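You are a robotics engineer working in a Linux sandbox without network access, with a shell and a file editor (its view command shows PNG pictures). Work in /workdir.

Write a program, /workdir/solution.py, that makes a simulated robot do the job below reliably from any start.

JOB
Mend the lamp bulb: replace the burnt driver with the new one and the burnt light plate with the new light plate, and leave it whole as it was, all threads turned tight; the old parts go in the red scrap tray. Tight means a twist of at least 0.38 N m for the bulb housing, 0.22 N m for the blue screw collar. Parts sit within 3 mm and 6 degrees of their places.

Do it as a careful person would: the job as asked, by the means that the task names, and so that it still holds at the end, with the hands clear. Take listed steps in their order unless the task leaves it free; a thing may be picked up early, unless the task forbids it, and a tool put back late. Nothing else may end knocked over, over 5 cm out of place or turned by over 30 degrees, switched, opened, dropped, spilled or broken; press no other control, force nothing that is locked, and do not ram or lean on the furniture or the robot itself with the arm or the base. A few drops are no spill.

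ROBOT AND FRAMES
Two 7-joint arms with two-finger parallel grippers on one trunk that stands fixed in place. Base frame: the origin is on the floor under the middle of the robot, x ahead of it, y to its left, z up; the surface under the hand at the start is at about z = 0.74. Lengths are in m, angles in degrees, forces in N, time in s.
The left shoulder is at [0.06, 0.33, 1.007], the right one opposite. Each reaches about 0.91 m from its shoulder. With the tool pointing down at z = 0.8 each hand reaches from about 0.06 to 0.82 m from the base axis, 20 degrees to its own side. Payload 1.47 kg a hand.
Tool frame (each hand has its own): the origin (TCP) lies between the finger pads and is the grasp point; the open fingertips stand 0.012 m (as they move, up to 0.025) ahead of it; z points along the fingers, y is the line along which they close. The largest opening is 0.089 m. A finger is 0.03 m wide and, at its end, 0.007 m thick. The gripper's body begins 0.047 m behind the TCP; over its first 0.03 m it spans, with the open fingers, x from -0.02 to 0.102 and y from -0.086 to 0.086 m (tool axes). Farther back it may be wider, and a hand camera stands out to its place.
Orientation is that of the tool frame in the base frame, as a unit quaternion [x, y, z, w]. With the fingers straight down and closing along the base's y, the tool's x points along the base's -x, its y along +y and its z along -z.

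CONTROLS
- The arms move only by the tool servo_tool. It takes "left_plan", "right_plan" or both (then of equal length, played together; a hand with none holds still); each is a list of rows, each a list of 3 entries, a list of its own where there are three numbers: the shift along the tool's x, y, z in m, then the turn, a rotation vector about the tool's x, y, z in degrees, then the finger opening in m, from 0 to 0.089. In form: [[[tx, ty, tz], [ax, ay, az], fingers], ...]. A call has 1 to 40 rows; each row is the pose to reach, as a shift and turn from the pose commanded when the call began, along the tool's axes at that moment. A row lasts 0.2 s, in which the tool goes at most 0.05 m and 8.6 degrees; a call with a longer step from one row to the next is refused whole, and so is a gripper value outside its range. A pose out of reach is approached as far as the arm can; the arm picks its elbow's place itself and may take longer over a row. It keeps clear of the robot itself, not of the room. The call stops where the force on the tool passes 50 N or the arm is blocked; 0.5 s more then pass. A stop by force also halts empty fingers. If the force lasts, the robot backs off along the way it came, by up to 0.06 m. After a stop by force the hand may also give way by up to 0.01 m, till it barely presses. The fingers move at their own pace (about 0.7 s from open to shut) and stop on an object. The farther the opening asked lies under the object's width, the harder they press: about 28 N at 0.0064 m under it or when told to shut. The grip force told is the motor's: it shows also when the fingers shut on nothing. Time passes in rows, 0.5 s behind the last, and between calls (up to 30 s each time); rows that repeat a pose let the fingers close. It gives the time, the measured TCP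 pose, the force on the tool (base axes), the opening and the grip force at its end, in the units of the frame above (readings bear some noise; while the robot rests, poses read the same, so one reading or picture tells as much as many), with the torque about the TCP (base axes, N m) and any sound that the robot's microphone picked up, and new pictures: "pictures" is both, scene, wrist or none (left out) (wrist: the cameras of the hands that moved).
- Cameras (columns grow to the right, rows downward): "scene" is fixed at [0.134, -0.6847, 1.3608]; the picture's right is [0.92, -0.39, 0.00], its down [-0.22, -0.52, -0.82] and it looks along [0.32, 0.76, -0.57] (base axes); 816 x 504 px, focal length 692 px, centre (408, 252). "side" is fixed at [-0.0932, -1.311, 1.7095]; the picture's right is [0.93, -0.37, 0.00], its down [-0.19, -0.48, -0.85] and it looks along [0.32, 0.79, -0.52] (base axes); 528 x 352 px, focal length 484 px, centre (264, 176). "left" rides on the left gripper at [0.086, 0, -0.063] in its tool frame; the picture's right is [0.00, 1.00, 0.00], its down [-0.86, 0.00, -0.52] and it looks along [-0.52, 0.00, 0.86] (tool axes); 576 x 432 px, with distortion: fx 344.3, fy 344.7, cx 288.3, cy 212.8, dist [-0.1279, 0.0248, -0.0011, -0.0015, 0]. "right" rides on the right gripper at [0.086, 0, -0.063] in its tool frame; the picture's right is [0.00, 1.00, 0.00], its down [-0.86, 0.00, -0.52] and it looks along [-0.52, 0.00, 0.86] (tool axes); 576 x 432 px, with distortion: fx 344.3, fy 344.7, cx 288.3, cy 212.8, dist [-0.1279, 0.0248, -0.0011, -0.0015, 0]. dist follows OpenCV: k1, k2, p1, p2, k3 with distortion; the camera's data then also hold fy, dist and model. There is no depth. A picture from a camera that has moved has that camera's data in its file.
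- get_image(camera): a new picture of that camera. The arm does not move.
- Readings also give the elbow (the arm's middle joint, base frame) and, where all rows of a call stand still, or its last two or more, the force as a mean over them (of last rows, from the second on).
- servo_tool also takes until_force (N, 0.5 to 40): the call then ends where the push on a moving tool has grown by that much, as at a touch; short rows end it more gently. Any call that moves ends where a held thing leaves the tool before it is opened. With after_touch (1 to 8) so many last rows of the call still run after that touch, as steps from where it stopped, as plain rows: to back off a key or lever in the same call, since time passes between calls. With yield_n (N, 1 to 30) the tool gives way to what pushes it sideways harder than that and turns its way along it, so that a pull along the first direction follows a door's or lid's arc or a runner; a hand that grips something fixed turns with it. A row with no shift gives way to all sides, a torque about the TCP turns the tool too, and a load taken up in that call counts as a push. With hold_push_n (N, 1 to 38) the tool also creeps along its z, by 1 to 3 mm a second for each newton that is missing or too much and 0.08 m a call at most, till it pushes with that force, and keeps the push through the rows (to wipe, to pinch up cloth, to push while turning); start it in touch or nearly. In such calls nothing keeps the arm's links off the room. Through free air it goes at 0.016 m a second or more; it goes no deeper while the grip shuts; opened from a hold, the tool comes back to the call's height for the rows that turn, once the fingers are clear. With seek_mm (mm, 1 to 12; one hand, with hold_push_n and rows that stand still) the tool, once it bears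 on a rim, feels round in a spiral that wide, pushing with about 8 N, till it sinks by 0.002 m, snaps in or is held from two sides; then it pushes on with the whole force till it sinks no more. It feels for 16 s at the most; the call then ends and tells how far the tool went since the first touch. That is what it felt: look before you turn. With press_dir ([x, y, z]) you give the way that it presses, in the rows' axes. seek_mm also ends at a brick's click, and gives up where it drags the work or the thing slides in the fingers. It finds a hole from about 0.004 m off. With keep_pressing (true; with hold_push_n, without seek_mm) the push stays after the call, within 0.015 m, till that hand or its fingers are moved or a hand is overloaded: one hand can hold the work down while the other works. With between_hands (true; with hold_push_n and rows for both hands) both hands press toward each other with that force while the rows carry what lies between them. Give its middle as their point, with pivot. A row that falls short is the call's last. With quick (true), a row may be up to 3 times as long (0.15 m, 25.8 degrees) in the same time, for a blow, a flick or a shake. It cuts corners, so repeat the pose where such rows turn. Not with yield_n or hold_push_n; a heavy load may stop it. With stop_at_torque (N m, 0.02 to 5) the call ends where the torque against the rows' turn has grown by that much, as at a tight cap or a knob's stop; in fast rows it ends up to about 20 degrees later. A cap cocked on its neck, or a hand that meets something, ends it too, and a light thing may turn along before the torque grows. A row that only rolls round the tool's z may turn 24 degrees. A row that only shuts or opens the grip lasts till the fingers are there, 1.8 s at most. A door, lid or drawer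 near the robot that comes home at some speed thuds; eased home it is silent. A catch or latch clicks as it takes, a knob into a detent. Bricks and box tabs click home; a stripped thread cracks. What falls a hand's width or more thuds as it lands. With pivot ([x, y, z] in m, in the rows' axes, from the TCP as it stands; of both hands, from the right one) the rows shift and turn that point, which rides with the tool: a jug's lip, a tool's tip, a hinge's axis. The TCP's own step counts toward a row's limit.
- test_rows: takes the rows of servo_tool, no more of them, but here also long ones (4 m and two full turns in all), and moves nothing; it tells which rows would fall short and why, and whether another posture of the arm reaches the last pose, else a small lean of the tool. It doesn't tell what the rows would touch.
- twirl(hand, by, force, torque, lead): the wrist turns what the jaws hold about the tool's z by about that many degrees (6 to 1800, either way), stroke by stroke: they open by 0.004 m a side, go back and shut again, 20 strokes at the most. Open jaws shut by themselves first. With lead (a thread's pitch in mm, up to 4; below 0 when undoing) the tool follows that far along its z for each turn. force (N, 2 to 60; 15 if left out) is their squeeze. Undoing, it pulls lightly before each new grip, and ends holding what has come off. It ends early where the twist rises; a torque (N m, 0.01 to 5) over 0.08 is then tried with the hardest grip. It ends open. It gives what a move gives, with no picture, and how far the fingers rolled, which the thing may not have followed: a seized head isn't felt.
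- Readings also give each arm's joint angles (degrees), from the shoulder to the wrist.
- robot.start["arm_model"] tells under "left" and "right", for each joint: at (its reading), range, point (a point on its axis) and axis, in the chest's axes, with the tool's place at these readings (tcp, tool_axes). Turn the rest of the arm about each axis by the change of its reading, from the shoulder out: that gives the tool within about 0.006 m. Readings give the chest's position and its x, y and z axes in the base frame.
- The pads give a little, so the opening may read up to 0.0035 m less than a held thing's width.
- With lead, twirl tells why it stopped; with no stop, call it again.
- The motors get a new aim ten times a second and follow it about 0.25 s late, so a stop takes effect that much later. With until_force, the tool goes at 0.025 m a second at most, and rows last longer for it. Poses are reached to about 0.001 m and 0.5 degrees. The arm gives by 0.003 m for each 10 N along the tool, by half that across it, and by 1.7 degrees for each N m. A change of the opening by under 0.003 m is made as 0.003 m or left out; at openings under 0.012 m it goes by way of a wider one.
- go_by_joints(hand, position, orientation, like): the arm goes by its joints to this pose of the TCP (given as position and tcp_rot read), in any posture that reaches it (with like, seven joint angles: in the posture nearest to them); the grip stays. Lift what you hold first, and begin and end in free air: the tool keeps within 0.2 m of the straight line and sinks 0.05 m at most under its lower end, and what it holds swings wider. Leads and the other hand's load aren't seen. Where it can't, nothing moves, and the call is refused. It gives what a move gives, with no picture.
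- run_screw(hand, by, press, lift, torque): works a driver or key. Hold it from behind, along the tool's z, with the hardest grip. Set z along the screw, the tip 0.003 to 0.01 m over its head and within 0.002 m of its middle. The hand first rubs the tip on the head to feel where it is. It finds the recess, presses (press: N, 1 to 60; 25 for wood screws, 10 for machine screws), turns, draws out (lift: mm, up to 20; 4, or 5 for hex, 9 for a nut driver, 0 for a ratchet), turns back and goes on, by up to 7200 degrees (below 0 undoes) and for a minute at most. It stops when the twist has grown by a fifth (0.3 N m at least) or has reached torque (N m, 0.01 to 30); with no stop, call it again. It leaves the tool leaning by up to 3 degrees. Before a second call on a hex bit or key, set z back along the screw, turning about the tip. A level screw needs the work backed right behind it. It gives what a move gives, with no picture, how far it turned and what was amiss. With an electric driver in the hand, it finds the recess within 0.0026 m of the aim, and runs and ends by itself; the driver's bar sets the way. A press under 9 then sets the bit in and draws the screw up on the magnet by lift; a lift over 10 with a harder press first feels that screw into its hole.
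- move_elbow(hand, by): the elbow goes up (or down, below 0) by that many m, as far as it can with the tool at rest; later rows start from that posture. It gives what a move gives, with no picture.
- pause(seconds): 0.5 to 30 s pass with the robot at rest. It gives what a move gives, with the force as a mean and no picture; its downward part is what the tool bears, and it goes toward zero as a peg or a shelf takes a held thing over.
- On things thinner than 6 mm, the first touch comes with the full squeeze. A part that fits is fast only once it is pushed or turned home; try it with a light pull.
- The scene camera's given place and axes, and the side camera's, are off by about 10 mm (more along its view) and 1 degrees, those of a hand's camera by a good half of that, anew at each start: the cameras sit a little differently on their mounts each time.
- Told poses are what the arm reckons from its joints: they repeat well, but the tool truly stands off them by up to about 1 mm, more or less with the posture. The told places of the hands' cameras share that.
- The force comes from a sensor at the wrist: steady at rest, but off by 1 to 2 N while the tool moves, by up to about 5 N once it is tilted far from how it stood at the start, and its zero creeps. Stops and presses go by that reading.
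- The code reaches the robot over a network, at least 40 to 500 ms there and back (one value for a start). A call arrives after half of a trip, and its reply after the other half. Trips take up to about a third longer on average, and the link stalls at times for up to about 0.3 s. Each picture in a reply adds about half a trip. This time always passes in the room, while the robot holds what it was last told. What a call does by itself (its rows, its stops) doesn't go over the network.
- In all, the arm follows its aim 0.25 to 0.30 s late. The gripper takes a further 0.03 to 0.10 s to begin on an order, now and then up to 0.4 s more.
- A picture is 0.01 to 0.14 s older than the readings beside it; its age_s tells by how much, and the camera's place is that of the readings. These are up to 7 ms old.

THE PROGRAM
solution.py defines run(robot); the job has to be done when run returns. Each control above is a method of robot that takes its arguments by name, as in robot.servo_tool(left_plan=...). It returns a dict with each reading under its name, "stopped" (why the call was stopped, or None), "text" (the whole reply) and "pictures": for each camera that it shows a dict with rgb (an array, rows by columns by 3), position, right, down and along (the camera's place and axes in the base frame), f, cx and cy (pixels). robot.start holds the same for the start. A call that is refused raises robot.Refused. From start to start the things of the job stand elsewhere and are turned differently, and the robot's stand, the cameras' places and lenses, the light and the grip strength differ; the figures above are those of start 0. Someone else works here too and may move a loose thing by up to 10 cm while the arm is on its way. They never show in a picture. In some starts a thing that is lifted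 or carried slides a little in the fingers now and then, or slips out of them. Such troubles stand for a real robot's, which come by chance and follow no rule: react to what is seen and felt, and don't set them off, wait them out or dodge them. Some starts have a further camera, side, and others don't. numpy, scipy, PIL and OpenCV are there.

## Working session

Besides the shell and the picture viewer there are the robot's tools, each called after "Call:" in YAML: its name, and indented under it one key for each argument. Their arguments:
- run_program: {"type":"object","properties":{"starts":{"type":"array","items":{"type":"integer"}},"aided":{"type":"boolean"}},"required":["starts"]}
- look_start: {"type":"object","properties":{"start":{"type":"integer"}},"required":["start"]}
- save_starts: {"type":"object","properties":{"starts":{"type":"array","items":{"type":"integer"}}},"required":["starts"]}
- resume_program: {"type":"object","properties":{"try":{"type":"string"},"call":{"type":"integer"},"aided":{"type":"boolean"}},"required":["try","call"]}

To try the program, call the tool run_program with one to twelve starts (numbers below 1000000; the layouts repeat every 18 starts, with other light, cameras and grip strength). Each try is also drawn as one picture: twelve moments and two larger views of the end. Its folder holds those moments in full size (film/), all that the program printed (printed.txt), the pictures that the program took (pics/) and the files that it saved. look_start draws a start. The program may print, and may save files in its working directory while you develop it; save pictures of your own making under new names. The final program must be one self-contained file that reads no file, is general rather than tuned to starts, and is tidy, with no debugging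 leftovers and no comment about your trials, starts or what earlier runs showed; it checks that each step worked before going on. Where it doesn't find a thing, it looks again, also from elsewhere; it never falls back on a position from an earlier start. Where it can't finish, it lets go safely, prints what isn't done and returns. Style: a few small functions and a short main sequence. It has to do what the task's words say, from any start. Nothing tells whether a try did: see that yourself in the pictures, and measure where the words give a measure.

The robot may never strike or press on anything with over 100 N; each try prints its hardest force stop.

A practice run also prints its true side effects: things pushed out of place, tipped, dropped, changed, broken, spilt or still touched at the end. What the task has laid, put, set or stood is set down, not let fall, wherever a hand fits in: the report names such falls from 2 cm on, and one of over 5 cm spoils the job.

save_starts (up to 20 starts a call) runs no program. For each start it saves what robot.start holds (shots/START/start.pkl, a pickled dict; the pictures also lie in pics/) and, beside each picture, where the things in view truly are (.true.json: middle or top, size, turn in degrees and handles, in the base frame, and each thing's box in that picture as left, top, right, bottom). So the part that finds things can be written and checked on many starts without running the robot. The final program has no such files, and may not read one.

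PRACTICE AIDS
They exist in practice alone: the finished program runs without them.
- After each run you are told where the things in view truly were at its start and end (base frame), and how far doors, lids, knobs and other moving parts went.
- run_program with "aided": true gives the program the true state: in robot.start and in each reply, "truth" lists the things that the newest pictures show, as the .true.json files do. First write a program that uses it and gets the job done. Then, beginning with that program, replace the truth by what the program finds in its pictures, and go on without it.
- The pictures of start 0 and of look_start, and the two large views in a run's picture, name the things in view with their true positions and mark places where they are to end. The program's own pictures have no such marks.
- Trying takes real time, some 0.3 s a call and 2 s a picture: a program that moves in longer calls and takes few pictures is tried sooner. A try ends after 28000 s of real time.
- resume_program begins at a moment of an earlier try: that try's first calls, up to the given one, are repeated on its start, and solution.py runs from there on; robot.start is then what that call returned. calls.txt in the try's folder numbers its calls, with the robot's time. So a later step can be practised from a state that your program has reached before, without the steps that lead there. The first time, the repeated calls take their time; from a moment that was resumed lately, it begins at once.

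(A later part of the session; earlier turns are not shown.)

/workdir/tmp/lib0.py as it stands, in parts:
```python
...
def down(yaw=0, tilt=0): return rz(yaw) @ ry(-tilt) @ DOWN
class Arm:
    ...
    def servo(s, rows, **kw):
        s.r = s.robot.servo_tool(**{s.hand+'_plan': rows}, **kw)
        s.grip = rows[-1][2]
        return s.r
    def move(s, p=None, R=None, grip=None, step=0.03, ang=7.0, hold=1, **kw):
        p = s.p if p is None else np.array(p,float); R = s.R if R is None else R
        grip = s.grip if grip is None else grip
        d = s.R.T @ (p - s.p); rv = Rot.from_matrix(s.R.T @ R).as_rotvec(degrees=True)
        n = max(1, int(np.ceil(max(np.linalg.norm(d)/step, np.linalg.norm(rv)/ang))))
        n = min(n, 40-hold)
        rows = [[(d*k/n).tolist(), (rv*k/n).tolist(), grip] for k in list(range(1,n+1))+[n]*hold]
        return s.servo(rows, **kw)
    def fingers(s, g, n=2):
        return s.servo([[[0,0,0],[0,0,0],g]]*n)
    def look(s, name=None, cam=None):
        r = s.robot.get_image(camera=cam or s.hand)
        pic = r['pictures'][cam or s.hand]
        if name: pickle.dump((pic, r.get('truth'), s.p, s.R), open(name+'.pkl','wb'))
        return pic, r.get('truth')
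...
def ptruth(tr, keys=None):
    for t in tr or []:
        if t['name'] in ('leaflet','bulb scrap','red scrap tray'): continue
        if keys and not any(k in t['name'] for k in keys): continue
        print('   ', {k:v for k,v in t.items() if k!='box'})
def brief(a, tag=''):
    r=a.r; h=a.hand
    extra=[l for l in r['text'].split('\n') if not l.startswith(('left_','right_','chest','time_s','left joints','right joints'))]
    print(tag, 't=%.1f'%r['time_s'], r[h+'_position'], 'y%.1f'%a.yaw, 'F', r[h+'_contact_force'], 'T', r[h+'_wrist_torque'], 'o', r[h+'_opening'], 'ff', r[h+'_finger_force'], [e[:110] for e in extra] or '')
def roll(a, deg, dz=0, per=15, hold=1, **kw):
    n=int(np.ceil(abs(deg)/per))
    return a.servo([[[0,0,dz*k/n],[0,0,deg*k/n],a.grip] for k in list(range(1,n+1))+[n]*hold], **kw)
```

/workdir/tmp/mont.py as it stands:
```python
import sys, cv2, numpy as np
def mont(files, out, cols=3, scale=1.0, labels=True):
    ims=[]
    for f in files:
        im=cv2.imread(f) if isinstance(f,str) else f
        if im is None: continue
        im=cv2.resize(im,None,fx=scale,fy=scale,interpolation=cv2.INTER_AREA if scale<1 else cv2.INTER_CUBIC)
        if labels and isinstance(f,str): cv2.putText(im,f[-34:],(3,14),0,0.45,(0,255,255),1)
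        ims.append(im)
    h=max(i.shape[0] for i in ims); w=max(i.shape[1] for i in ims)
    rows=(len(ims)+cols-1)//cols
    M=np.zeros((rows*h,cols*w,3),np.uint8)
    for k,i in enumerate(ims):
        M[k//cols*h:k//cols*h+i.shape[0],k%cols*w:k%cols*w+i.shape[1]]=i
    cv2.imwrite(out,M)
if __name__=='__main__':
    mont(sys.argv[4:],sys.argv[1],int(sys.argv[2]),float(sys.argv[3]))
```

View /workdir/tmp/a.png

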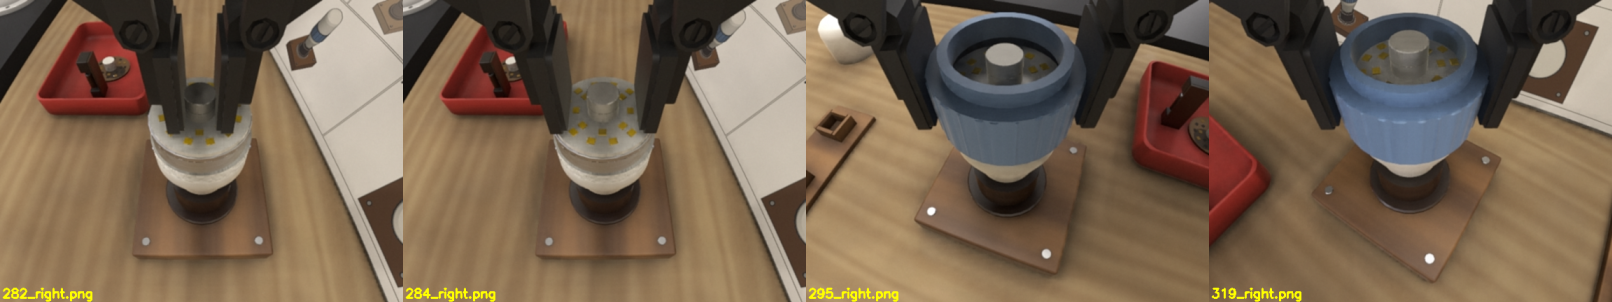

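```bash
cd /workdir; cat > tmp/e8.py <<'E'
def run(robot):
    L,a=Arm(robot,'left'),Arm(robot,'right')
    a.fingers(0.07); roll(a,-120,per=22); a.fingers(0.05)
    for k in range(22):
        roll(a,4,hold=2); print('%.1f'%a.yaw, a.r['right_wrist_torque'][2], [l for l in a.r['text'].split('\n') if 'heard' in l] or '', end=' | ')
    ptruth(a.look()[1],['collar','hous'])
E
cat > tmp/e9.py <<'E'
def run(robot):
    L,a=Arm(robot,'left'),Arm(robot,'right')
    B=np.array([0.445,-0.08,0])
    a.fingers(0.08); a.move(B+[0,0,0.95])
    C=np.array([0.331,-0.33,0])
    a.move(C+[0,0,0.95],down(60)); a.move(C+[0,0,0.772],step=0.02); a.fingers(0.05); brief(a); a.move(C+[0,0,0.95]); a.move(B+[0,0,0.95]);
    a.move(B+[0,0,0.90]); a.move(B+[0,0,0.88],until_force=3,step=0.002); brief(a,'diff'); ptruth(a.look()[1],['diff'])
    for k in range(9):
        a.servo([[[0,0,0.002],[0,0,0],a.grip]]*2); brief(a,'push')
    ptruth(a.look()[1],['diff'])
    a.fingers(0.08); a.move(B+[0,0,0.95]); ptruth(a.look()[1],['diff'])
E
cat tmp/lib0.py tmp/e8.py > solution.py
```

```text
(no output)
```

Call:
resume_program:
  try: "009_start0"
  call: 282
  aided: true

```text
start 0: the program ran to its end; ended at 534 s after 26 calls; force stops 0; side effects: bulb collar is still touched; picture: runs/010_start0/film.png
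truly, at the start (base frame, m): new driver middle [0.504, -0.166, 0.765], turned -88.0 degrees; new light plate middle [0.371, -0.225, 0.747], turned -137.0 degrees; bulb housing middle [0.445, -0.08, 0.798], turned -90.0 degrees; blue screw collar middle [0.445, -0.08, 0.842], turned -90.0 degrees; white diffuser middle [0.445, -0.08, 0.877], turned -90.0 degrees; bulb scrap top [0.334, 0.086, 0.744], turned -93.0 degrees; red scrap tray middle [0.334, 0.086, 0.754], turned -93.0 degrees; leaflet middle [0.653, -0.01, 0.873], turned -81.0 degrees
truly, at the end (base frame, m): cooling cup middle [0.445, -0.08, 0.842], turned -90.0 degrees; new light plate middle [0.445, -0.08, 0.854], turned -152.0 degrees; bulb housing middle [0.445, -0.08, 0.798], turned -90.0 degrees; blue screw collar middle [0.445, -0.08, 0.842], turned 174.0 degrees; white diffuser middle [0.331, -0.33, 0.764], turned -90.0 degrees; burnt driver middle [0.33, 0.045, 0.769], turned -90.0 degrees; burnt light plate middle [0.334, 0.086, 0.751], turned -90.0 degrees; bulb scrap top [0.334, 0.086, 0.744], turned -93.0 degrees; leaflet middle [0.653, -0.01, 0.873], turned -81.0 degrees; red scrap tray middle [0.334, 0.086, 0.754], turned -93.0 degrees
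122.6 0.35  | 118.8 0.48  | 115.1 0.62  | 111.2 0.67  | 107.5 0.86  | 103.6 1.03  | 99.7 1.02  | 95.1 0.73  | 91.1 0.81  | 86.8 0.52  | 82.9 0.62  | 78.6 0.34  | 74.7 0.46  | 71.4 0.88  | 67.2 0.8  | 63.4 0.75  | 58.7 0.66  | 54.7 0.53  | 50.4 0.34  | 46.8 0.58  | 43.4 0.94  | 39.3 0.82  |     {'name': 'bulb housing', 'centre': [0.445, -0.08, 0.798], 'size': [0.052, 0.052, 0.072], 'yaw': -90.0, 'tilt': 0, 'foot_top_z': [0.762, 0.834]}
    {'name': 'blue screw collar', 'centre': [0.445, -0.08, 0.842], 'size': [0.059, 0.058, 0.033], 'yaw': 174.0, 'tilt': 0, 'foot_top_z': [0.826, 0.859]}
```

```bash
cd /workdir; cat tmp/lib0.py tmp/e9.py > solution.py
```

```text
(no output)
```

Call:
resume_program:
  try: "009_start0"
  call: 282
  aided: true

```text
start 0: the program ran to its end; ended at 533 s after 23 calls; force stops 0; side effects: none; picture: runs/011_start0/film.png
truly, at the start (base frame, m): new driver middle [0.504, -0.166, 0.765], turned -88.0 degrees; new light plate middle [0.371, -0.225, 0.747], turned -137.0 degrees; bulb housing middle [0.445, -0.08, 0.798], turned -90.0 degrees; blue screw collar middle [0.445, -0.08, 0.842], turned -90.0 degrees; white diffuser middle [0.445, -0.08, 0.877], turned -90.0 degrees; bulb scrap top [0.334, 0.086, 0.744], turned -93.0 degrees; red scrap tray middle [0.334, 0.086, 0.754], turned -93.0 degrees; leaflet middle [0.653, -0.01, 0.873], turned -81.0 degrees
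truly, at the end (base frame, m): bulb housing middle [0.445, -0.08, 0.798], turned -90.0 degrees; blue screw collar middle [0.445, -0.08, 0.842], turned -159.0 degrees; white diffuser middle [0.445, -0.08, 0.877], turned -92.0 degrees; burnt driver middle [0.33, 0.045, 0.769], turned -90.0 degrees; burnt light plate middle [0.334, 0.086, 0.751], turned -90.0 degrees; bulb scrap top [0.334, 0.086, 0.744], turned -93.0 degrees; leaflet middle [0.653, -0.01, 0.873], turned -81.0 degrees; red scrap tray middle [0.334, 0.086, 0.754], turned -93.0 degrees
 t=507.2 [0.3315, -0.3296, 0.7724] y59.9 F [0.1, 0.1, -0.2] T [-0.01, 0.01, 0.0] o 0.0571 ff 27.4 
diff t=516.5 [0.4457, -0.08, 0.8866] y59.9 F [-0.3, 0.4, 0.2] T [-0.06, -0.02, -0.02] o 0.0571 ff 26.7 ['stopped in row 9 (right hand): the force on the tool changed by as much as was asked; the commanded pose now l']
    {'name': 'white diffuser', 'centre': [0.445, -0.08, 0.878], 'size': [0.058, 0.057, 0.048], 'yaw': -91.0, 'tilt': 0, 'foot_top_z': [0.854, 0.902]}
push t=518.2 [0.4459, -0.0798, 0.8865] y59.9 F [-1.0, 0.4, 3.6] T [-0.06, 0.02, -0.01] o 0.0571 ff 27.5 
push t=519.5 [0.446, -0.0797, 0.8864] y60.0 F [-2.5, 0.0, 7.4] T [-0.09, 0.08, 0.0] o 0.0571 ff 27.2 
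push t=520.7 [0.4459, -0.0795, 0.8863] y59.9 F [-1.7, -0.7, 10.6] T [-0.1, 0.11, -0.01] o 0.0571 ff 28.0 
push t=521.9 [0.446, -0.0796, 0.8863] y60.0 F [-3.9, 0.7, 14.4] T [-0.09, 0.15, -0.02] o 0.0571 ff 27.3 
push t=523.2 [0.446, -0.0796, 0.8862] y60.0 F [-5.3, 0.4, 18.1] T [-0.06, 0.21, -0.01] o 0.0571 ff 27.9 
push t=524.4 [0.4453, -0.0798, 0.8853] y60.0 F [-7.5, -1.9, 20.4] T [-0.06, 0.17, 0.03] o 0.0571 ff 27.1 ['heard: snap']
push t=525.7 [0.4459, -0.0788, 0.8821] y60.3 F [-5.5, -1.0, 18.2] T [-0.01, 0.16, 0.08] o 0.0568 ff 26.9 
push t=526.9 [0.4459, -0.0788, 0.8821] y60.1 F [-6.9, -0.9, 21.9] T [-0.03, 0.2, 0.04] o 0.0568 ff 26.3 
push t=528.2 [0.4459, -0.0788, 0.8821] y60.1 F [-8.2, -1.2, 25.7] T [-0.04, 0.24, 0.04] o 0.0568 ff 26.4 
    {'name': 'white diffuser', 'centre': [0.445, -0.08, 0.877], 'size': [0.058, 0.057, 0.048], 'yaw': -92.0, 'tilt': 0, 'foot_top_z': [0.853, 0.901]}
    {'name': 'white diffuser', 'centre': [0.445, -0.08, 0.877], 'size': [0.058, 0.057, 0.048], 'yaw': -92.0, 'tilt': 0, 'foot_top_z': [0.853, 0.901]}
```

```bash
cd /workdir
cat > tmp/core0.py <<'E'
import pickle
import cv2
import numpy as np
from scipy.spatial.transform import Rotation

def turn(axis, degrees):
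    return Rotation.from_euler(axis, degrees, degrees=True).as_matrix()

def tool_axes(yaw, lean=0.0):
    return turn("z", yaw) @ turn("y", -lean) @ np.diag([-1.0, 1.0, -1.0])

def bearing(v):
    return np.degrees(np.arctan2(v[1], v[0]))

class Arm:
    def __init__(self, robot, side):
        self.robot, self.side, self.state = robot, side, robot.start
        self.sign = 1 if side == "left" else -1
        self.shoulder = np.array([0.06, 0.33 * self.sign])
        self.grip = 0.089
    def read(self, name): return np.array(self.state[f"{self.side}_{name}"])
    @property
    def pos(self): return self.read("position")
    @property
    def axes(self): return Rotation.from_quat(self.read("tcp_rot")).as_matrix()
    def azimuth(self, p): return bearing(np.array(p[:2]) - self.shoulder)
    @property
    def yaw(self):
        yaw = bearing(self.axes[:, 1]) - 90
        rough = self.azimuth(self.pos) + 180 + self.sign * self.read("joint angles")[6]
        return yaw + 360 * round((rough - yaw) / 360)
    @property
    def lean(self):
        return np.degrees(np.arctan2(self.axes[2, 0], -self.axes[2, 2]))
    def play(self, rows, **options):
        self.state = self.robot.servo_tool(**{self.side + "_plan": [[list(map(float, s)), list(map(float, t)), self.grip] for s, t in rows]}, **options)
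        return self.state["stopped"]
    def go(self, p, yaw=None, lean=0.0, step=0.03, **options):
        start = np.r_[self.pos, self.yaw, self.lean]
        end = np.r_[p, self.yaw if yaw is None else self.azimuth(p) + (yaw - self.azimuth(p)) % 360, lean]
        count = int(max(np.linalg.norm((end - start)[:3]) / step, np.linalg.norm((end - start)[3:]) / 7.5)) + 1
        poses = np.linspace(start, end, count + 1)[1:]
        for part in np.array_split(poses, -(-count // 22)):
            rows = [(self.axes.T @ (q[:3] - self.pos), Rotation.from_matrix(self.axes.T @ tool_axes(*q[3:])).as_rotvec(degrees=True)) for q in part]
            if self.play(rows + rows[-1:], **options): return self.state["stopped"]
    def snap(self, name):
        r = self.robot.get_image(camera=self.side)
        pickle.dump(dict(pic=r['pictures'][self.side], truth=r.get('truth'), pos=self.pos, axes=self.axes, opening=r[self.side+'_opening']), open(name+'.pkl','wb'))
    def show(self, tag=''):
        extra=[l[:150] for l in self.state['text'].split('\n') if not l.startswith(('left_','right_','chest','time_s','left joints','right joints'))]
        print(tag, self.side, self.pos, '%.0f'%self.yaw, self.read('joint angles').round(), self.read('elbow').round(2), extra or '')
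E
cat > tmp/e10.py <<'E'
def run(robot):
    L,R=Arm(robot,'left'),Arm(robot,'right')
    B=[t for t in robot.start['truth'] if t['name']=='white diffuser'][0]['centre']
    def home(a):
        p=[0.29,0.56*a.sign,1.1]; a.go(p, a.azimuth(p)+180-a.sign*120); a.show('home')
    for a in (R,L):
        a.go([*a.pos[:2],1.12],a.azimuth(a.pos)+60); home(a)
        a.state=robot.move_elbow(hand=a.side,by=0.2); a.show('elbow')
    for a in (R,L):
        for k,(x,y,yaw) in enumerate([(0.25,0.25,10),(0.27,0.05,-10),(0.5,0.2,10)]):
            a.go([x,y*a.sign,1.15],yaw*a.sign); a.show('survey'); a.snap(f's_{a.side}{k}')
        az=a.azimuth(B)
        far=np.linalg.norm(np.array(B[:2])-a.shoulder)>0.66
        if not far:
            for k,(rel,z,d) in enumerate([(50,0.96,0.0),(130,0.96,0.03),(210,0.96,0.0),(300,0.96,0.04),(300,1.03,0.0),(180,0.95,-0.04),(70,1.03,0.03)][::a.sign]):
                p=np.array([B[0],B[1],z])-d*turn('z',az+rel)[:,0]
                a.go(p,az+rel); a.snap(f'c_{a.side}{k}')
            a.show('cal')
        a.go([*a.pos[:2]*0.9,1.1]); home(a)
E
cat tmp/core0.py tmp/e10.py > solution.py
```

```text
(no output)
```

Call:
run_program:
  starts: [0,4,5,8]
  aided: true

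```text
start 0: the program crashed; ended at 23 s after 9 calls; force stops 0; side effects: none; picture: runs/012_start0/film.png
truly, at the start (base frame, m): new driver middle [0.504, -0.166, 0.765], turned -88.0 degrees; new light plate middle [0.371, -0.225, 0.747], turned -137.0 degrees; bulb housing middle [0.445, -0.08, 0.798], turned -90.0 degrees; blue screw collar middle [0.445, -0.08, 0.842], turned -90.0 degrees; white diffuser middle [0.445, -0.08, 0.877], turned -90.0 degrees; bulb scrap top [0.334, 0.086, 0.744], turned -93.0 degrees; red scrap tray middle [0.334, 0.086, 0.754], turned -93.0 degrees; leaflet middle [0.653, -0.01, 0.873], turned -81.0 degrees
truly, at the end (base frame, m): new driver middle [0.504, -0.166, 0.765], turned -88.0 degrees; new light plate middle [0.371, -0.225, 0.747], turned -137.0 degrees; bulb housing middle [0.445, -0.08, 0.798], turned -90.0 degrees; blue screw collar middle [0.445, -0.08, 0.842], turned -90.0 degrees; white diffuser middle [0.445, -0.08, 0.877], turned -90.0 degrees; bulb scrap top [0.334, 0.086, 0.744], turned -93.0 degrees
home right [ 0.2899 -0.5596  1.0997] 255 [ -12.  -32.  -23.  122.  -12.   89. -107.] [-0.06 -0.33  1.28] 
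elbow right [ 0.29   -0.5595  1.0996] 255 [ -27.  -30.  -13.  122.   -6.   88. -113.] [-0.04 -0.29  1.29] ['right hand out of reach, approached as far as the arm can: row 1']
home left [0.2882 0.5593 1.0994] 105 [  -5.  -35.  -28.  122.  -15.   90. -103.] [-0.07  0.34  1.27] 
elbow left [0.2886 0.5589 1.0993] 105 [ -14.  -33.  -22.  122.  -12.   88. -107.] [-0.06  0.32  1.28] ['left hand out of reach, approached as far as the arm can: row 1']
survey right [ 0.2485 -0.2509  1.1489] 350 [   8.  -49.    7.  125.    5.  104. -157.] [-0.13 -0.35  1.24] 
Traceback (most recent call last):
  File "solution.py", line 62, in run
    a.go([x,y*a.sign,1.15],yaw*a.sign); a.show('survey'); a.snap(f's_{a.side}{k}')
                                                          ~~~~~~^^^^^^^^^^^^^^^^^^
  File "solution.py", line 48, in snap
    pickle.dump(dict(pic=r['pictures'][self.side], truth=r.get('truth'), pos=self.pos, axes=self.axes, opening=r[self.side+'_opening']), open(name+'.pkl','wb'))
                                                                                                               ~^^^^^^^^^^^^^^^^^^^^^^
KeyError: 'right_opening'

start 4: the program crashed; ended at 27 s after 9 calls; force stops 0; side effects: none; picture: runs/012_start4/film.png
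truly, at the start (base frame, m): new driver middle [0.637, -0.21, 0.765], turned 44.0 degrees; new light plate middle [0.761, 0.078, 0.747], turned 148.0 degrees; bulb housing middle [0.645, 0.07, 0.798], turned -90.0 degrees; blue screw collar middle [0.645, 0.07, 0.842], turned -90.0 degrees; white diffuser middle [0.645, 0.07, 0.877], turned -90.0 degrees; bulb scrap top [0.559, 0.242, 0.744], turned -88.0 degrees; red scrap tray middle [0.559, 0.242, 0.754], turned -88.0 degrees
truly, at the end (base frame, m): new driver middle [0.637, -0.21, 0.765], turned 44.0 degrees; new light plate middle [0.761, 0.078, 0.747], turned 148.0 degrees; bulb housing middle [0.645, 0.07, 0.798], turned -90.0 degrees; blue screw collar middle [0.645, 0.07, 0.842], turned -90.0 degrees; white diffuser middle [0.645, 0.07, 0.877], turned -90.0 degrees; bulb scrap top [0.559, 0.242, 0.744], turned -88.0 degrees
home right [ 0.2886 -0.5595  1.0987] 255 [ 39. -59. -45. 119. -39. 107. -76.] [-0.1  -0.51  1.19] 
elbow right [ 0.2894 -0.5595  1.0986] 255 [ -22.  -31.  -16.  122.   -8.   88. -111.] [-0.04 -0.3   1.28] ['right hand out of reach, approached as far as the arm can: row 1']
home left [0.2892 0.5608 1.0999] 105 [ 35. -56. -45. 119. -36. 104. -79.] [-0.1   0.49  1.2 ] 
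elbow left [0.2896 0.5604 1.0999] 105 [ -30.  -30.  -11.  122.   -5.   87. -114.] [-0.03  0.29  1.29] ['left hand out of reach, approached as far as the arm can: row 1']
survey right [ 0.2486 -0.25    1.1489] 350 [  13.  -49.    5.  125.    3.  104. -153.] [-0.12 -0.37  1.24] 
Traceback (most recent call last):
  File "solution.py", line 62, in run
    a.go([x,y*a.sign,1.15],yaw*a.sign); a.show('survey'); a.snap(f's_{a.side}{k}')
                                                          ~~~~~~^^^^^^^^^^^^^^^^^^
  File "solution.py", line 48, in snap
    pickle.dump(dict(pic=r['pictures'][self.side], truth=r.get('truth'), pos=self.pos, axes=self.axes, opening=r[self.side+'_opening']), open(name+'.pkl','wb'))
                                                                                                               ~^^^^^^^^^^^^^^^^^^^^^^
KeyError: 'right_opening'

start 5: the program crashed; ended at 30 s after 10 calls; force stops 0; side effects: none; picture: runs/012_start5/film.png
truly, at the start (base frame, m): new driver middle [0.389, -0.235, 0.747], turned -71.0 degrees; new light plate middle [0.494, 0.057, 0.747], turned -33.0 degrees; bulb housing middle [0.445, -0.03, 0.798], turned -90.0 degrees; blue screw collar middle [0.445, -0.03, 0.842], turned -90.0 degrees; white diffuser middle [0.445, -0.03, 0.877], turned -90.0 degrees; bulb scrap top [0.486, 0.259, 0.744], turned -57.0 degrees; red scrap tray middle [0.486, 0.259, 0.754], turned -57.0 degrees; leaflet middle [0.702, -0.024, 0.873], turned -93.0 degrees
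truly, at the end (base frame, m): new driver middle [0.389, -0.235, 0.747], turned -71.0 degrees; new light plate middle [0.494, 0.057, 0.747], turned -33.0 degrees; bulb housing middle [0.445, -0.03, 0.798], turned -90.0 degrees; blue screw collar middle [0.445, -0.03, 0.842], turned -90.0 degrees; white diffuser middle [0.445, -0.03, 0.877], turned -90.0 degrees; bulb scrap top [0.486, 0.259, 0.744], turned -57.0 degrees
home right [ 0.291  -0.5599  1.1005] 255 [ 59. -75. -42. 116. -50. 123. -62.] [-0.05 -0.58  1.12] 
elbow right [ 0.2911 -0.5588  1.1008] 255 [ -28.  -30.  -12.  122.   -6.   87. -113.] [-0.04 -0.29  1.29] ['right hand out of reach, approached as far as the arm can: row 1']
home left [0.2894 0.5603 1.0979] 105 [ 15. -42. -39. 121. -25.  94. -92.] [-0.09  0.41  1.25] 
elbow left [0.2901 0.5597 1.0974] 105 [ -25.  -30.  -14.  122.   -7.   88. -112.] [-0.04  0.3   1.29] ['left hand out of reach, approached as far as the arm can: row 1']
survey right [ 0.2501 -0.2505  1.1495] 350 [   9.  -49.    6.  125.    5.  104. -156.] [-0.12 -0.35  1.24] 
Traceback (most recent call last):
  File "solution.py", line 62, in run
    a.go([x,y*a.sign,1.15],yaw*a.sign); a.show('survey'); a.snap(f's_{a.side}{k}')
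                                                          ~~~~~~^^^^^^^^^^^^^^^^^^
  File "solution.py", line 48, in snap
    pickle.dump(dict(pic=r['pictures'][self.side], truth=r.get('truth'), pos=self.pos, axes=self.axes, opening=r[self.side+'_opening']), open(name+'.pkl','wb'))
                                                                                                               ~^^^^^^^^^^^^^^^^^^^^^^
KeyError: 'right_opening'

start 8: the program crashed; ended at 29 s after 9 calls; force stops 0; side effects: none; picture: runs/012_start8/film.png
truly, at the start (base frame, m): new driver middle [0.504, -0.033, 0.765], turned 89.0 degrees; new light plate middle [0.578, -0.236, 0.747], turned 73.0 degrees; bulb housing middle [0.595, 0.02, 0.798], turned -90.0 degrees; blue screw collar middle [0.595, 0.02, 0.842], turned -90.0 degrees; white diffuser middle [0.595, 0.02, 0.877], turned -90.0 degrees; bulb scrap top [0.611, 0.228, 0.744], turned -112.0 degrees
truly, at the end (base frame, m): new driver middle [0.504, -0.033, 0.765], turned 89.0 degrees; new light plate middle [0.578, -0.236, 0.747], turned 73.0 degrees; bulb housing middle [0.595, 0.02, 0.798], turned -90.0 degrees; blue screw collar middle [0.595, 0.02, 0.842], turned -90.0 degrees; white diffuser middle [0.595, 0.02, 0.877], turned -90.0 degrees; bulb scrap top [0.611, 0.228, 0.744], turned -112.0 degrees
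home right [ 0.2911 -0.5606  1.1012] 255 [ 46. -64. -44. 118. -43. 111. -72.] [-0.09 -0.53  1.17] 
elbow right [ 0.2915 -0.5597  1.101 ] 255 [ -26.  -30.  -13.  122.   -7.   87. -113.] [-0.04 -0.3   1.29] ['right hand out of reach, approached as far as the arm can: row 1']
home left [0.2906 0.5599 1.0993] 105 [ 22. -46. -41. 120. -29.  97. -88.] [-0.1   0.43  1.24] 
elbow left [0.2911 0.5595 1.0995] 105 [ -17.  -32.  -20.  122.  -10.   88. -109.] [-0.05  0.31  1.28] ['left hand out of reach, approached as far as the arm can: row 1']
survey right [ 0.2498 -0.2505  1.1507] 350 [  10.  -49.    6.  124.    5.  104. -155.] [-0.12 -0.36  1.24] 
Traceback (most recent call last):
  File "solution.py", line 62, in run
    a.go([x,y*a.sign,1.15],yaw*a.sign); a.show('survey'); a.snap(f's_{a.side}{k}')
                                                          ~~~~~~^^^^^^^^^^^^^^^^^^
  File "solution.py", line 48, in snap
    pickle.dump(dict(pic=r['pictures'][self.side], truth=r.get('truth'), pos=self.pos, axes=self.axes, opening=r[self.side+'_opening']), open(name+'.pkl','wb'))
                                                                                                               ~^^^^^^^^^^^^^^^^^^^^^^
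KeyError: 'right_opening'
```

```bash
cd /workdir; ls runs; ls runs/012*
```

```text
002_start0
003_start0
004_start0
005_start0
006_start0
007_start0
008_start0
009_start0
010_start0
011_start0
012_start0
012_start4
012_start5
012_start8
runs/012_start0:
calls.txt
film
film.png
pics
printed.txt
solution.py

runs/012_start4:
calls.txt
film
film.png
pics
printed.txt
solution.py

runs/012_start5:
calls.txt
film
film.png
pics
printed.txt
solution.py

runs/012_start8:
calls.txt
film
film.png
pics
printed.txt
solution.py
```

```bash
cd /workdir; sed -i "s/opening=r\[self.side+'_opening'\]/opening=self.read('opening')/; s/or '')\$/or '', file=open('log.txt','a'))/" tmp/core0.py; cat tmp/core0.py tmp/e10.py > solution.py
```

```text
(no output)
```

Call:
run_program:
  starts: [0,4,5,8]
  aided: true

```text
start 0: the program ran to its end; ended at 115 s after 53 calls; force stops 0; side effects: none; picture: runs/013_start0/film.png
truly, at the start (base frame, m): new driver middle [0.504, -0.166, 0.765], turned -88.0 degrees; new light plate middle [0.371, -0.225, 0.747], turned -137.0 degrees; bulb housing middle [0.445, -0.08, 0.798], turned -90.0 degrees; blue screw collar middle [0.445, -0.08, 0.842], turned -90.0 degrees; white diffuser middle [0.445, -0.08, 0.877], turned -90.0 degrees; bulb scrap top [0.334, 0.086, 0.744], turned -93.0 degrees; red scrap tray middle [0.334, 0.086, 0.754], turned -93.0 degrees; leaflet middle [0.653, -0.01, 0.873], turned -81.0 degrees
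truly, at the end (base frame, m): new driver middle [0.504, -0.166, 0.765], turned -88.0 degrees; new light plate middle [0.371, -0.225, 0.747], turned -137.0 degrees; bulb housing middle [0.445, -0.08, 0.798], turned -90.0 degrees; blue screw collar middle [0.445, -0.08, 0.842], turned -90.0 degrees; white diffuser middle [0.445, -0.08, 0.877], turned -90.0 degrees; bulb scrap top [0.334, 0.086, 0.744], turned -93.0 degrees; long reflector rod middle [0.455, -0.71, 0.753], turned -89.0 degrees; folded dipole middle [0.455, -0.782, 0.76], turned -90.0 degrees

start 4: the program ran to its end; ended at 74 s after 37 calls; force stops 0; side effects: none; picture: runs/013_start4/film.png
truly, at the start (base frame, m): new driver middle [0.637, -0.21, 0.765], turned 44.0 degrees; new light plate middle [0.761, 0.078, 0.747], turned 148.0 degrees; bulb housing middle [0.645, 0.07, 0.798], turned -90.0 degrees; blue screw collar middle [0.645, 0.07, 0.842], turned -90.0 degrees; white diffuser middle [0.645, 0.07, 0.877], turned -90.0 degrees; bulb scrap top [0.559, 0.242, 0.744], turned -88.0 degrees; red scrap tray middle [0.559, 0.242, 0.754], turned -88.0 degrees
truly, at the end (base frame, m): new driver middle [0.637, -0.21, 0.765], turned 44.0 degrees; new light plate middle [0.761, 0.078, 0.747], turned 148.0 degrees; bulb housing middle [0.645, 0.07, 0.798], turned -90.0 degrees; blue screw collar middle [0.645, 0.07, 0.842], turned -90.0 degrees; white diffuser middle [0.645, 0.07, 0.877], turned -90.0 degrees; bulb scrap top [0.559, 0.242, 0.744], turned -88.0 degrees

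start 5: the program ran to its end; ended at 118 s after 54 calls; force stops 0; side effects: none; picture: runs/013_start5/film.png
truly, at the start (base frame, m): new driver middle [0.389, -0.235, 0.747], turned -71.0 degrees; new light plate middle [0.494, 0.057, 0.747], turned -33.0 degrees; bulb housing middle [0.445, -0.03, 0.798], turned -90.0 degrees; blue screw collar middle [0.445, -0.03, 0.842], turned -90.0 degrees; white diffuser middle [0.445, -0.03, 0.877], turned -90.0 degrees; bulb scrap top [0.486, 0.259, 0.744], turned -57.0 degrees; red scrap tray middle [0.486, 0.259, 0.754], turned -57.0 degrees; leaflet middle [0.702, -0.024, 0.873], turned -93.0 degrees
truly, at the end (base frame, m): new driver middle [0.389, -0.235, 0.747], turned -71.0 degrees; new light plate middle [0.494, 0.057, 0.747], turned -33.0 degrees; bulb housing middle [0.445, -0.03, 0.798], turned -90.0 degrees; blue screw collar middle [0.445, -0.03, 0.842], turned -90.0 degrees; white diffuser middle [0.445, -0.03, 0.877], turned -90.0 degrees; bulb scrap top [0.486, 0.259, 0.744], turned -57.0 degrees; long reflector rod middle [0.455, -0.66, 0.753], turned -89.0 degrees; folded dipole middle [0.455, -0.732, 0.76], turned -90.0 degrees

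start 8: the program ran to its end; ended at 124 s after 53 calls; force stops 0; side effects: none; picture: runs/013_start8/film.png
truly, at the start (base frame, m): new driver middle [0.504, -0.033, 0.765], turned 89.0 degrees; new light plate middle [0.578, -0.236, 0.747], turned 73.0 degrees; bulb housing middle [0.595, 0.02, 0.798], turned -90.0 degrees; blue screw collar middle [0.595, 0.02, 0.842], turned -90.0 degrees; white diffuser middle [0.595, 0.02, 0.877], turned -90.0 degrees; bulb scrap top [0.611, 0.228, 0.744], turned -112.0 degrees
truly, at the end (base frame, m): new driver middle [0.504, -0.033, 0.765], turned 89.0 degrees; new light plate middle [0.578, -0.236, 0.747], turned 73.0 degrees; bulb housing middle [0.595, 0.02, 0.798], turned -90.0 degrees; blue screw collar middle [0.595, 0.02, 0.842], turned -90.0 degrees; white diffuser middle [0.595, 0.02, 0.877], turned -90.0 degrees; bulb scrap top [0.611, 0.228, 0.744], turned -112.0 degrees
```

```bash
cd /workdir; ls runs/013_start4; cut -c1-250 runs/013_start4/log.txt
```

```text
c_left0.pkl
c_left1.pkl
c_left2.pkl
c_left3.pkl
c_left4.pkl
c_left5.pkl
c_left6.pkl
calls.txt
film
film.png
log.txt
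pics
printed.txt
s_left0.pkl
s_left1.pkl
s_left2.pkl
s_right0.pkl
s_right1.pkl
s_right2.pkl
solution.py
home right [ 0.2886 -0.5596  1.0986] 255 [ 39. -59. -45. 119. -39. 107. -76.] [-0.1  -0.5   1.19] 
elbow right [ 0.2894 -0.5597  1.0986] 255 [ -22.  -31.  -16.  122.   -8.   88. -111.] [-0.04 -0.3   1.28] ['right hand out of reach, approached as far as the arm can: row 1']
home left [0.2885 0.5605 1.0999] 105 [ 36. -57. -44. 119. -37. 104. -78.] [-0.1   0.49  1.2 ] 
elbow left [0.2895 0.5599 1.0997] 105 [ -28.  -30.  -13.  122.   -6.   87. -113.] [-0.04  0.29  1.29] ['left hand out of reach, approached as far as the arm can: row 1']
survey right [ 0.2501 -0.2497  1.1503] 350 [  13.  -49.    4.  125.    4.  104. -153.] [-0.12 -0.37  1.24] 
survey right [ 0.2701 -0.0499  1.1505] 370 [  19.  -26.   25.  108.   10.   95. -148.] [-0.03 -0.34  1.29] 
survey right [ 0.5006 -0.2005  1.1496] 350 [   7.   -1.    9.   88.    0.   93. -154.] [ 0.1  -0.32  1.3 ] 
home right [ 0.2895 -0.5594  1.0986] 255 [ -26.  -30.  -14.  122.   -7.   87. -112.] [-0.04 -0.3   1.28] 
survey left [0.2494 0.2498 1.1503] 10 [   8.  -49.    7.  124.    5.  104. -156.] [-0.13  0.35  1.24] 
survey left [0.2721 0.0505 1.1515] -10 [  14.  -26.   28.  108.   12.   95. -149.] [-0.03  0.33  1.29] 
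survey left [0.5003 0.1998 1.1491] 10 [   3.   -2.   13.   89.    0.   93. -154.] [0.1  0.32 1.3 ] 
cal left [0.6246 0.0485 1.0297] 46 [  20.   35.   12.   59.   -7.   87. -104.] [0.25 0.25 1.22] 
home left [0.2898 0.5595 1.1   ] 105 [ -10.  -33.  -25.  122.  -13.   89. -106.] [-0.06  0.33  1.28] 
```

```bash
cd /workdir; python3 - <<'E'
import sys,glob,pickle; sys.path.insert(0,'tmp')
from mont import *
ims=[]
for s in (4,5):
  for n in ('s_left0','s_left1','s_left2','s_right0','s_right1','s_right2','c_left0','c_left2'):
    d=pickle.load(open(f'runs/013_start{s}/{n}.pkl','rb')); ims.append(d['pic']['rgb'][::-1,::-1,::-1].copy())
mont(ims,'tmp/a.png',4,0.75)
E
```

```text
(no output)
```

View /workdir/tmp/a.png

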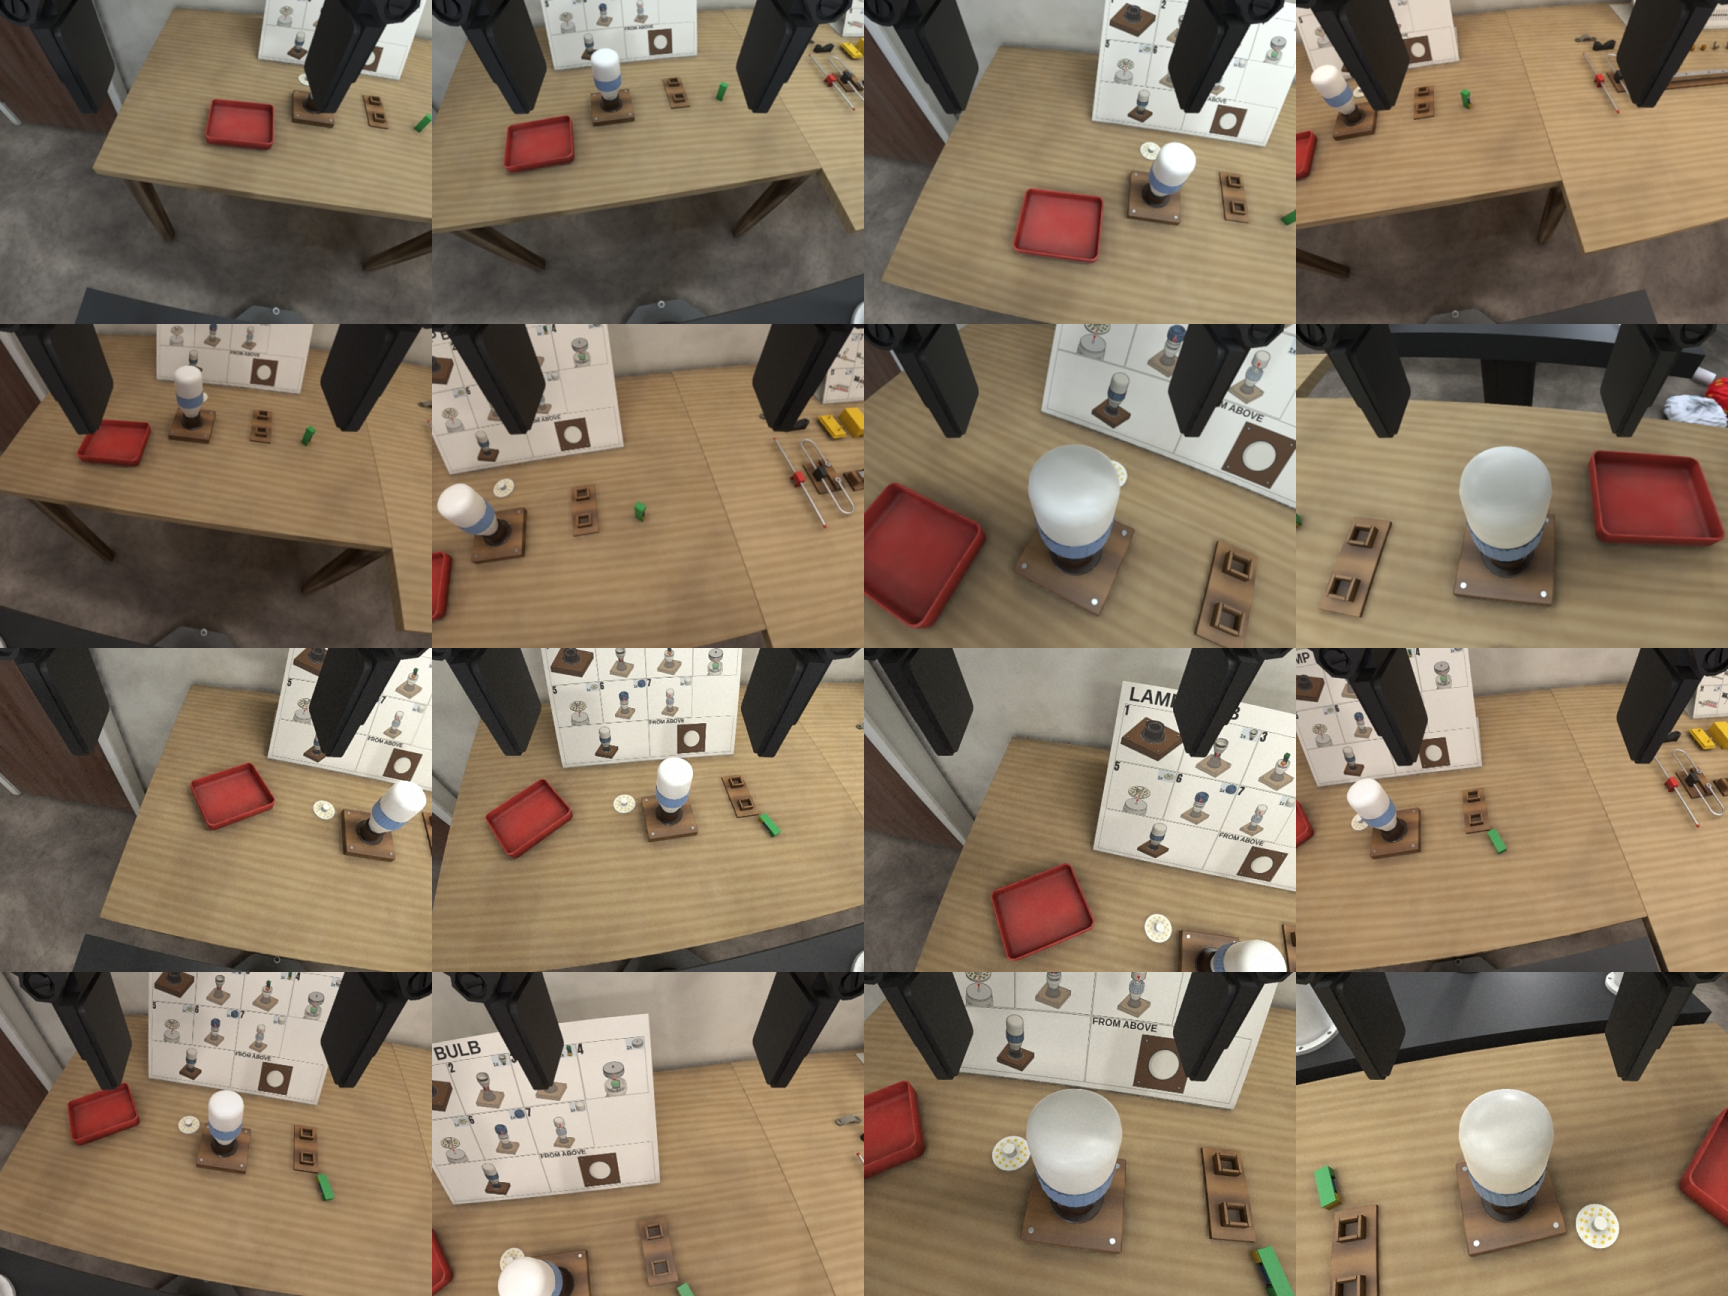

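```bash
cd /workdir; cat > tmp/cal.py <<'E'
import sys,glob,pickle,numpy as np,cv2
from scipy.optimize import least_squares
from scipy.spatial.transform import Rotation as Rot
from scipy import ndimage as ndi
sys.path.insert(0,'tmp'); from mont import mont
def proj(pic,P,c=np.zeros(6)):
    M=np.array([pic['right'],pic['down'],pic['along']])
    q=((P-pic['position'])@M.T-c[:3])@Rot.from_rotvec(c[3:]).as_matrix()
    K=np.array([[pic['f'],0,pic['cx']],[0,pic['fy'],pic['cy']],[0,0,1]])
    return cv2.projectPoints(q.reshape(-1,1,3),np.zeros(3),np.zeros(3),K,np.array(pic['dist']))[0][:,0]
def calib(ds,B):
    S=np.array([[.04,.04,0],[.04,-.04,0],[-.04,.04,0],[-.04,-.04,0]])
    obs=[]
    for d in ds:
        pic=d['pic']; im=pic['rgb'].astype(float)
        b=im[...,2]; g=ndi.gaussian_filter(b,1.5)-ndi.gaussian_filter(b,6)
        uv=proj(pic,S+[B[0],B[1],0.7595])
        for k,(u,v) in enumerate(uv):
            if not(25<u<550 and 25<v<405): continue
            u0,v0=int(u)-18,int(v)-18; w=g[v0:v0+37,u0:u0+37]
            j,i=np.unravel_index(w.argmax(),w.shape); j+=v0;i+=u0
            W=b[j-7:j+8,i-7:i+8]; 
            if W.shape!=(15,15): continue
            bg=np.median(W); m=W>(bg+W[7,7])/2
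            l,_=ndi.label(m); m=l==l[7,7]
            if m[0].any() or m[-1].any() or m[:,0].any() or m[:,-1].any() or W[7,7]<bg+15 or m.sum()<8: continue
            cy,cx=ndi.center_of_mass(np.where(ndi.binary_dilation(m),np.clip((W-bg)/(W[7,7]-bg),0,.8),0))
            obs.append((pic,k,[i-7+cx,j-7+cy]))
    def res(x):
        P=S*x[9]/.04+x[6:9]
        return np.concatenate([proj(p,P[k][None],x[:6])[0]-o for p,k,o in obs]+[[(x[8]-.7595)*2e3]])
    r=least_squares(res,[0]*6+[B[0],B[1],.7595,.04],loss='soft_l1',f_scale=0.7,x_scale=1e-3)
    return r.x,np.median(abs(r.fun)),len(obs)
if __name__=='__main__':
    out={}; crops=[]
    for s in (0,4,5,8):
        for side in ('left','right'):
            ds=[pickle.load(open(f,'rb')) for f in sorted(glob.glob(f'runs/013_start{s}/c_{side}*.pkl'))]
            if not ds: continue
            B=[t for t in ds[0]['truth'] if t['name']=='white diffuser'][0]['centre']
            x,e,n=calib(ds,B); out[s,side]=x
            d=ds[0]; p=d['pic']
            print(s,side,(x[:3]*1e3).round(1),np.degrees(x[3:6]).round(2),((x[6:9]-[B[0],B[1],.7595])*1e3).round(1),round(x[9],4),round(e,2),n, 'told',(d['axes'].T@(p['position']-d['pos'])).round(4),(d['axes'].T@p['along']).round(3),p['f'],p['cx'],p['cy'],d['opening'])
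            crops.append(p['rgb'][240:340,70:170,::-1])
    pickle.dump(out,open('tmp/cal.pkl','wb'))
    mont(crops,'tmp/a.png',7,2.2)
E
python3 tmp/cal.py
```

```text
0 left [ 3.6 -3.9 -4.3] [-0.23 -0.27  0.14] [-1.2 -0.4  0. ] 0.04 0.08 19 told [ 0.0863  0.0005 -0.063 ] [-0.517 -0.003  0.856] 344.3 288.3 212.8 0.0888
0 right [-0.9  8.2 10.7] [-0.39  0.21  0.47] [0.4 0.4 0. ] 0.04 0.07 17 told [ 0.086  -0.0002 -0.0637] [-0.517 -0.     0.856] 344.3 288.3 212.8 0.0888
4 left [-2.2  1.4 -2.7] [-0.35 -0.35  0.26] [ 0.7 -0.1 -0. ] 0.0401 0.1 17 told [ 0.0855  0.0002 -0.064 ] [-0.516 -0.001  0.857] 344.3 288.3 212.8 0.0888
5 left [-3.6  1.5  4.2] [ 0.2   0.14 -0.35] [-0.9  0.5  0. ] 0.0398 0.12 18 told [ 0.0859  0.0002 -0.0631] [-0.516 -0.     0.856] 344.3 288.3 212.8 0.0888
5 right [ 4.5  2.3 -3.6] [-0.64  0.57  0.55] [-0.3  0.7  0. ] 0.0402 0.1 18 told [ 0.0857 -0.     -0.0637] [-0.517  0.001  0.856] 344.3 288.3 212.8 0.0888
8 left [-3.2  3.9 -3.4] [ 0.33  0.04 -0.07] [-0.7  0.1  0. ] 0.0399 0.12 18 told [ 0.0861  0.0002 -0.0636] [-0.518 -0.002  0.855] 344.3 288.3 212.8 0.0889
8 right [0.  6.  8.5] [-0.12  0.65 -0.  ] [ 0.9 -0.2  0. ] 0.0401 0.06 18 told [ 0.0867 -0.0004 -0.0645] [-0.518 -0.002  0.856] 344.3 288.3 212.8 0.0889
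```

View /workdir/tmp/a.png

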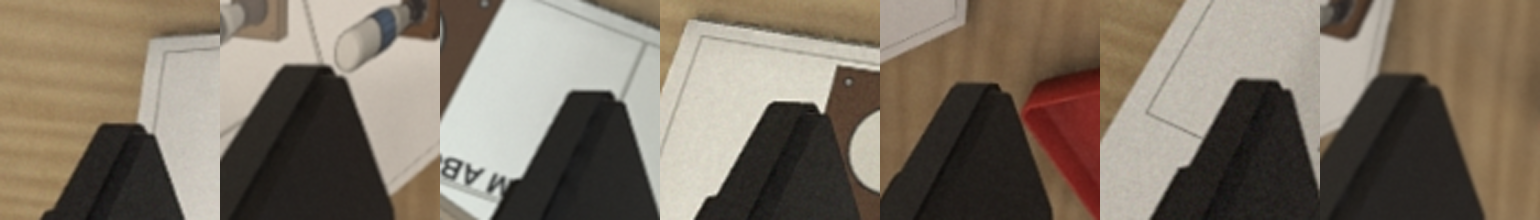

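```bash
cd /workdir; cat > tmp/cal2.py <<'E'
from cal import *
out=pickle.load(open('tmp/cal.pkl','rb'))
def tips(pics):
    g=np.max([cv2.GaussianBlur(p['rgb'],(0,0),1).max(2)/np.median(p['rgb'].max(2)) for p in pics],0)
    g=cv2.resize(g,None,fx=4,fy=4)
    lab=cv2.connectedComponents((g<0.6).astype(np.uint8))[1]
    res=[]
    for u in (0.12,0.88):
        v,x=np.nonzero(lab==lab[int(0.9*len(g)),int(u*g.shape[1])])
        m=v<v.min()+40
        res.append([(x[m].mean()-1.5)/4,(v[m].mean()-1.5)/4])
    return np.array(res)
Mt=np.array([[0,1,0],[-0.8563,0,-0.5165],[-0.5165,0,0.8563]]); Pt=np.array([0.086,0,-0.0635])
data=[]
for (s,side),x in out.items():
    ds=[pickle.load(open(f,'rb')) for f in sorted(glob.glob(f'runs/013_start{s}/s_{side}*.pkl'))]
    t=tips([d['pic'] for d in ds]); 
    pic=dict(ds[0]['pic'],position=Pt,right=Mt[0],down=Mt[1],along=Mt[2])
    data.append((pic,x[:6],t))
def P(z): return np.array([[z[0],-z[1],z[2]],[z[0],z[1],z[2]]])
r=least_squares(lambda z:np.concatenate([(proj(p,P(z),c)-t).ravel() for p,c,t in data]),[0.01,0.047,0.012])
print(r.x,r.fun.reshape(-1,4).round(1))
for p,c,t in data:
    f=least_squares(lambda d:(proj(p,P(r.x),np.r_[d,0,0,0])-t).ravel(),np.zeros(3),x_scale=1e-3)
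    errs=[]
    for X in ([0,0,0.06],[0,0,0.1],[0,0,0.35]):
        X=np.array([X],float); uv=proj(p,X,c)
        e=least_squares(lambda d:(proj(p,X+[d[0],d[1],0],np.r_[f.x,0,0,0])-uv).ravel(),np.zeros(2),x_scale=1e-3).x
        errs.append((e*1e3).round(1))
    print((f.x*1e3).round(1),f.fun.round(1),errs)
E
PYTHONPATH=tmp python3 tmp/cal2.py
```

```text
Traceback (most recent call last):
  File "/workdir/tmp/cal2.py", line 1, in <module>
    from cal import *
  File "/workdir/tmp/cal.py", line 1, in <module>
    import sys,glob,pickle,numpy as np,cv2
ModuleNotFoundError: No module named 'cv2'
```

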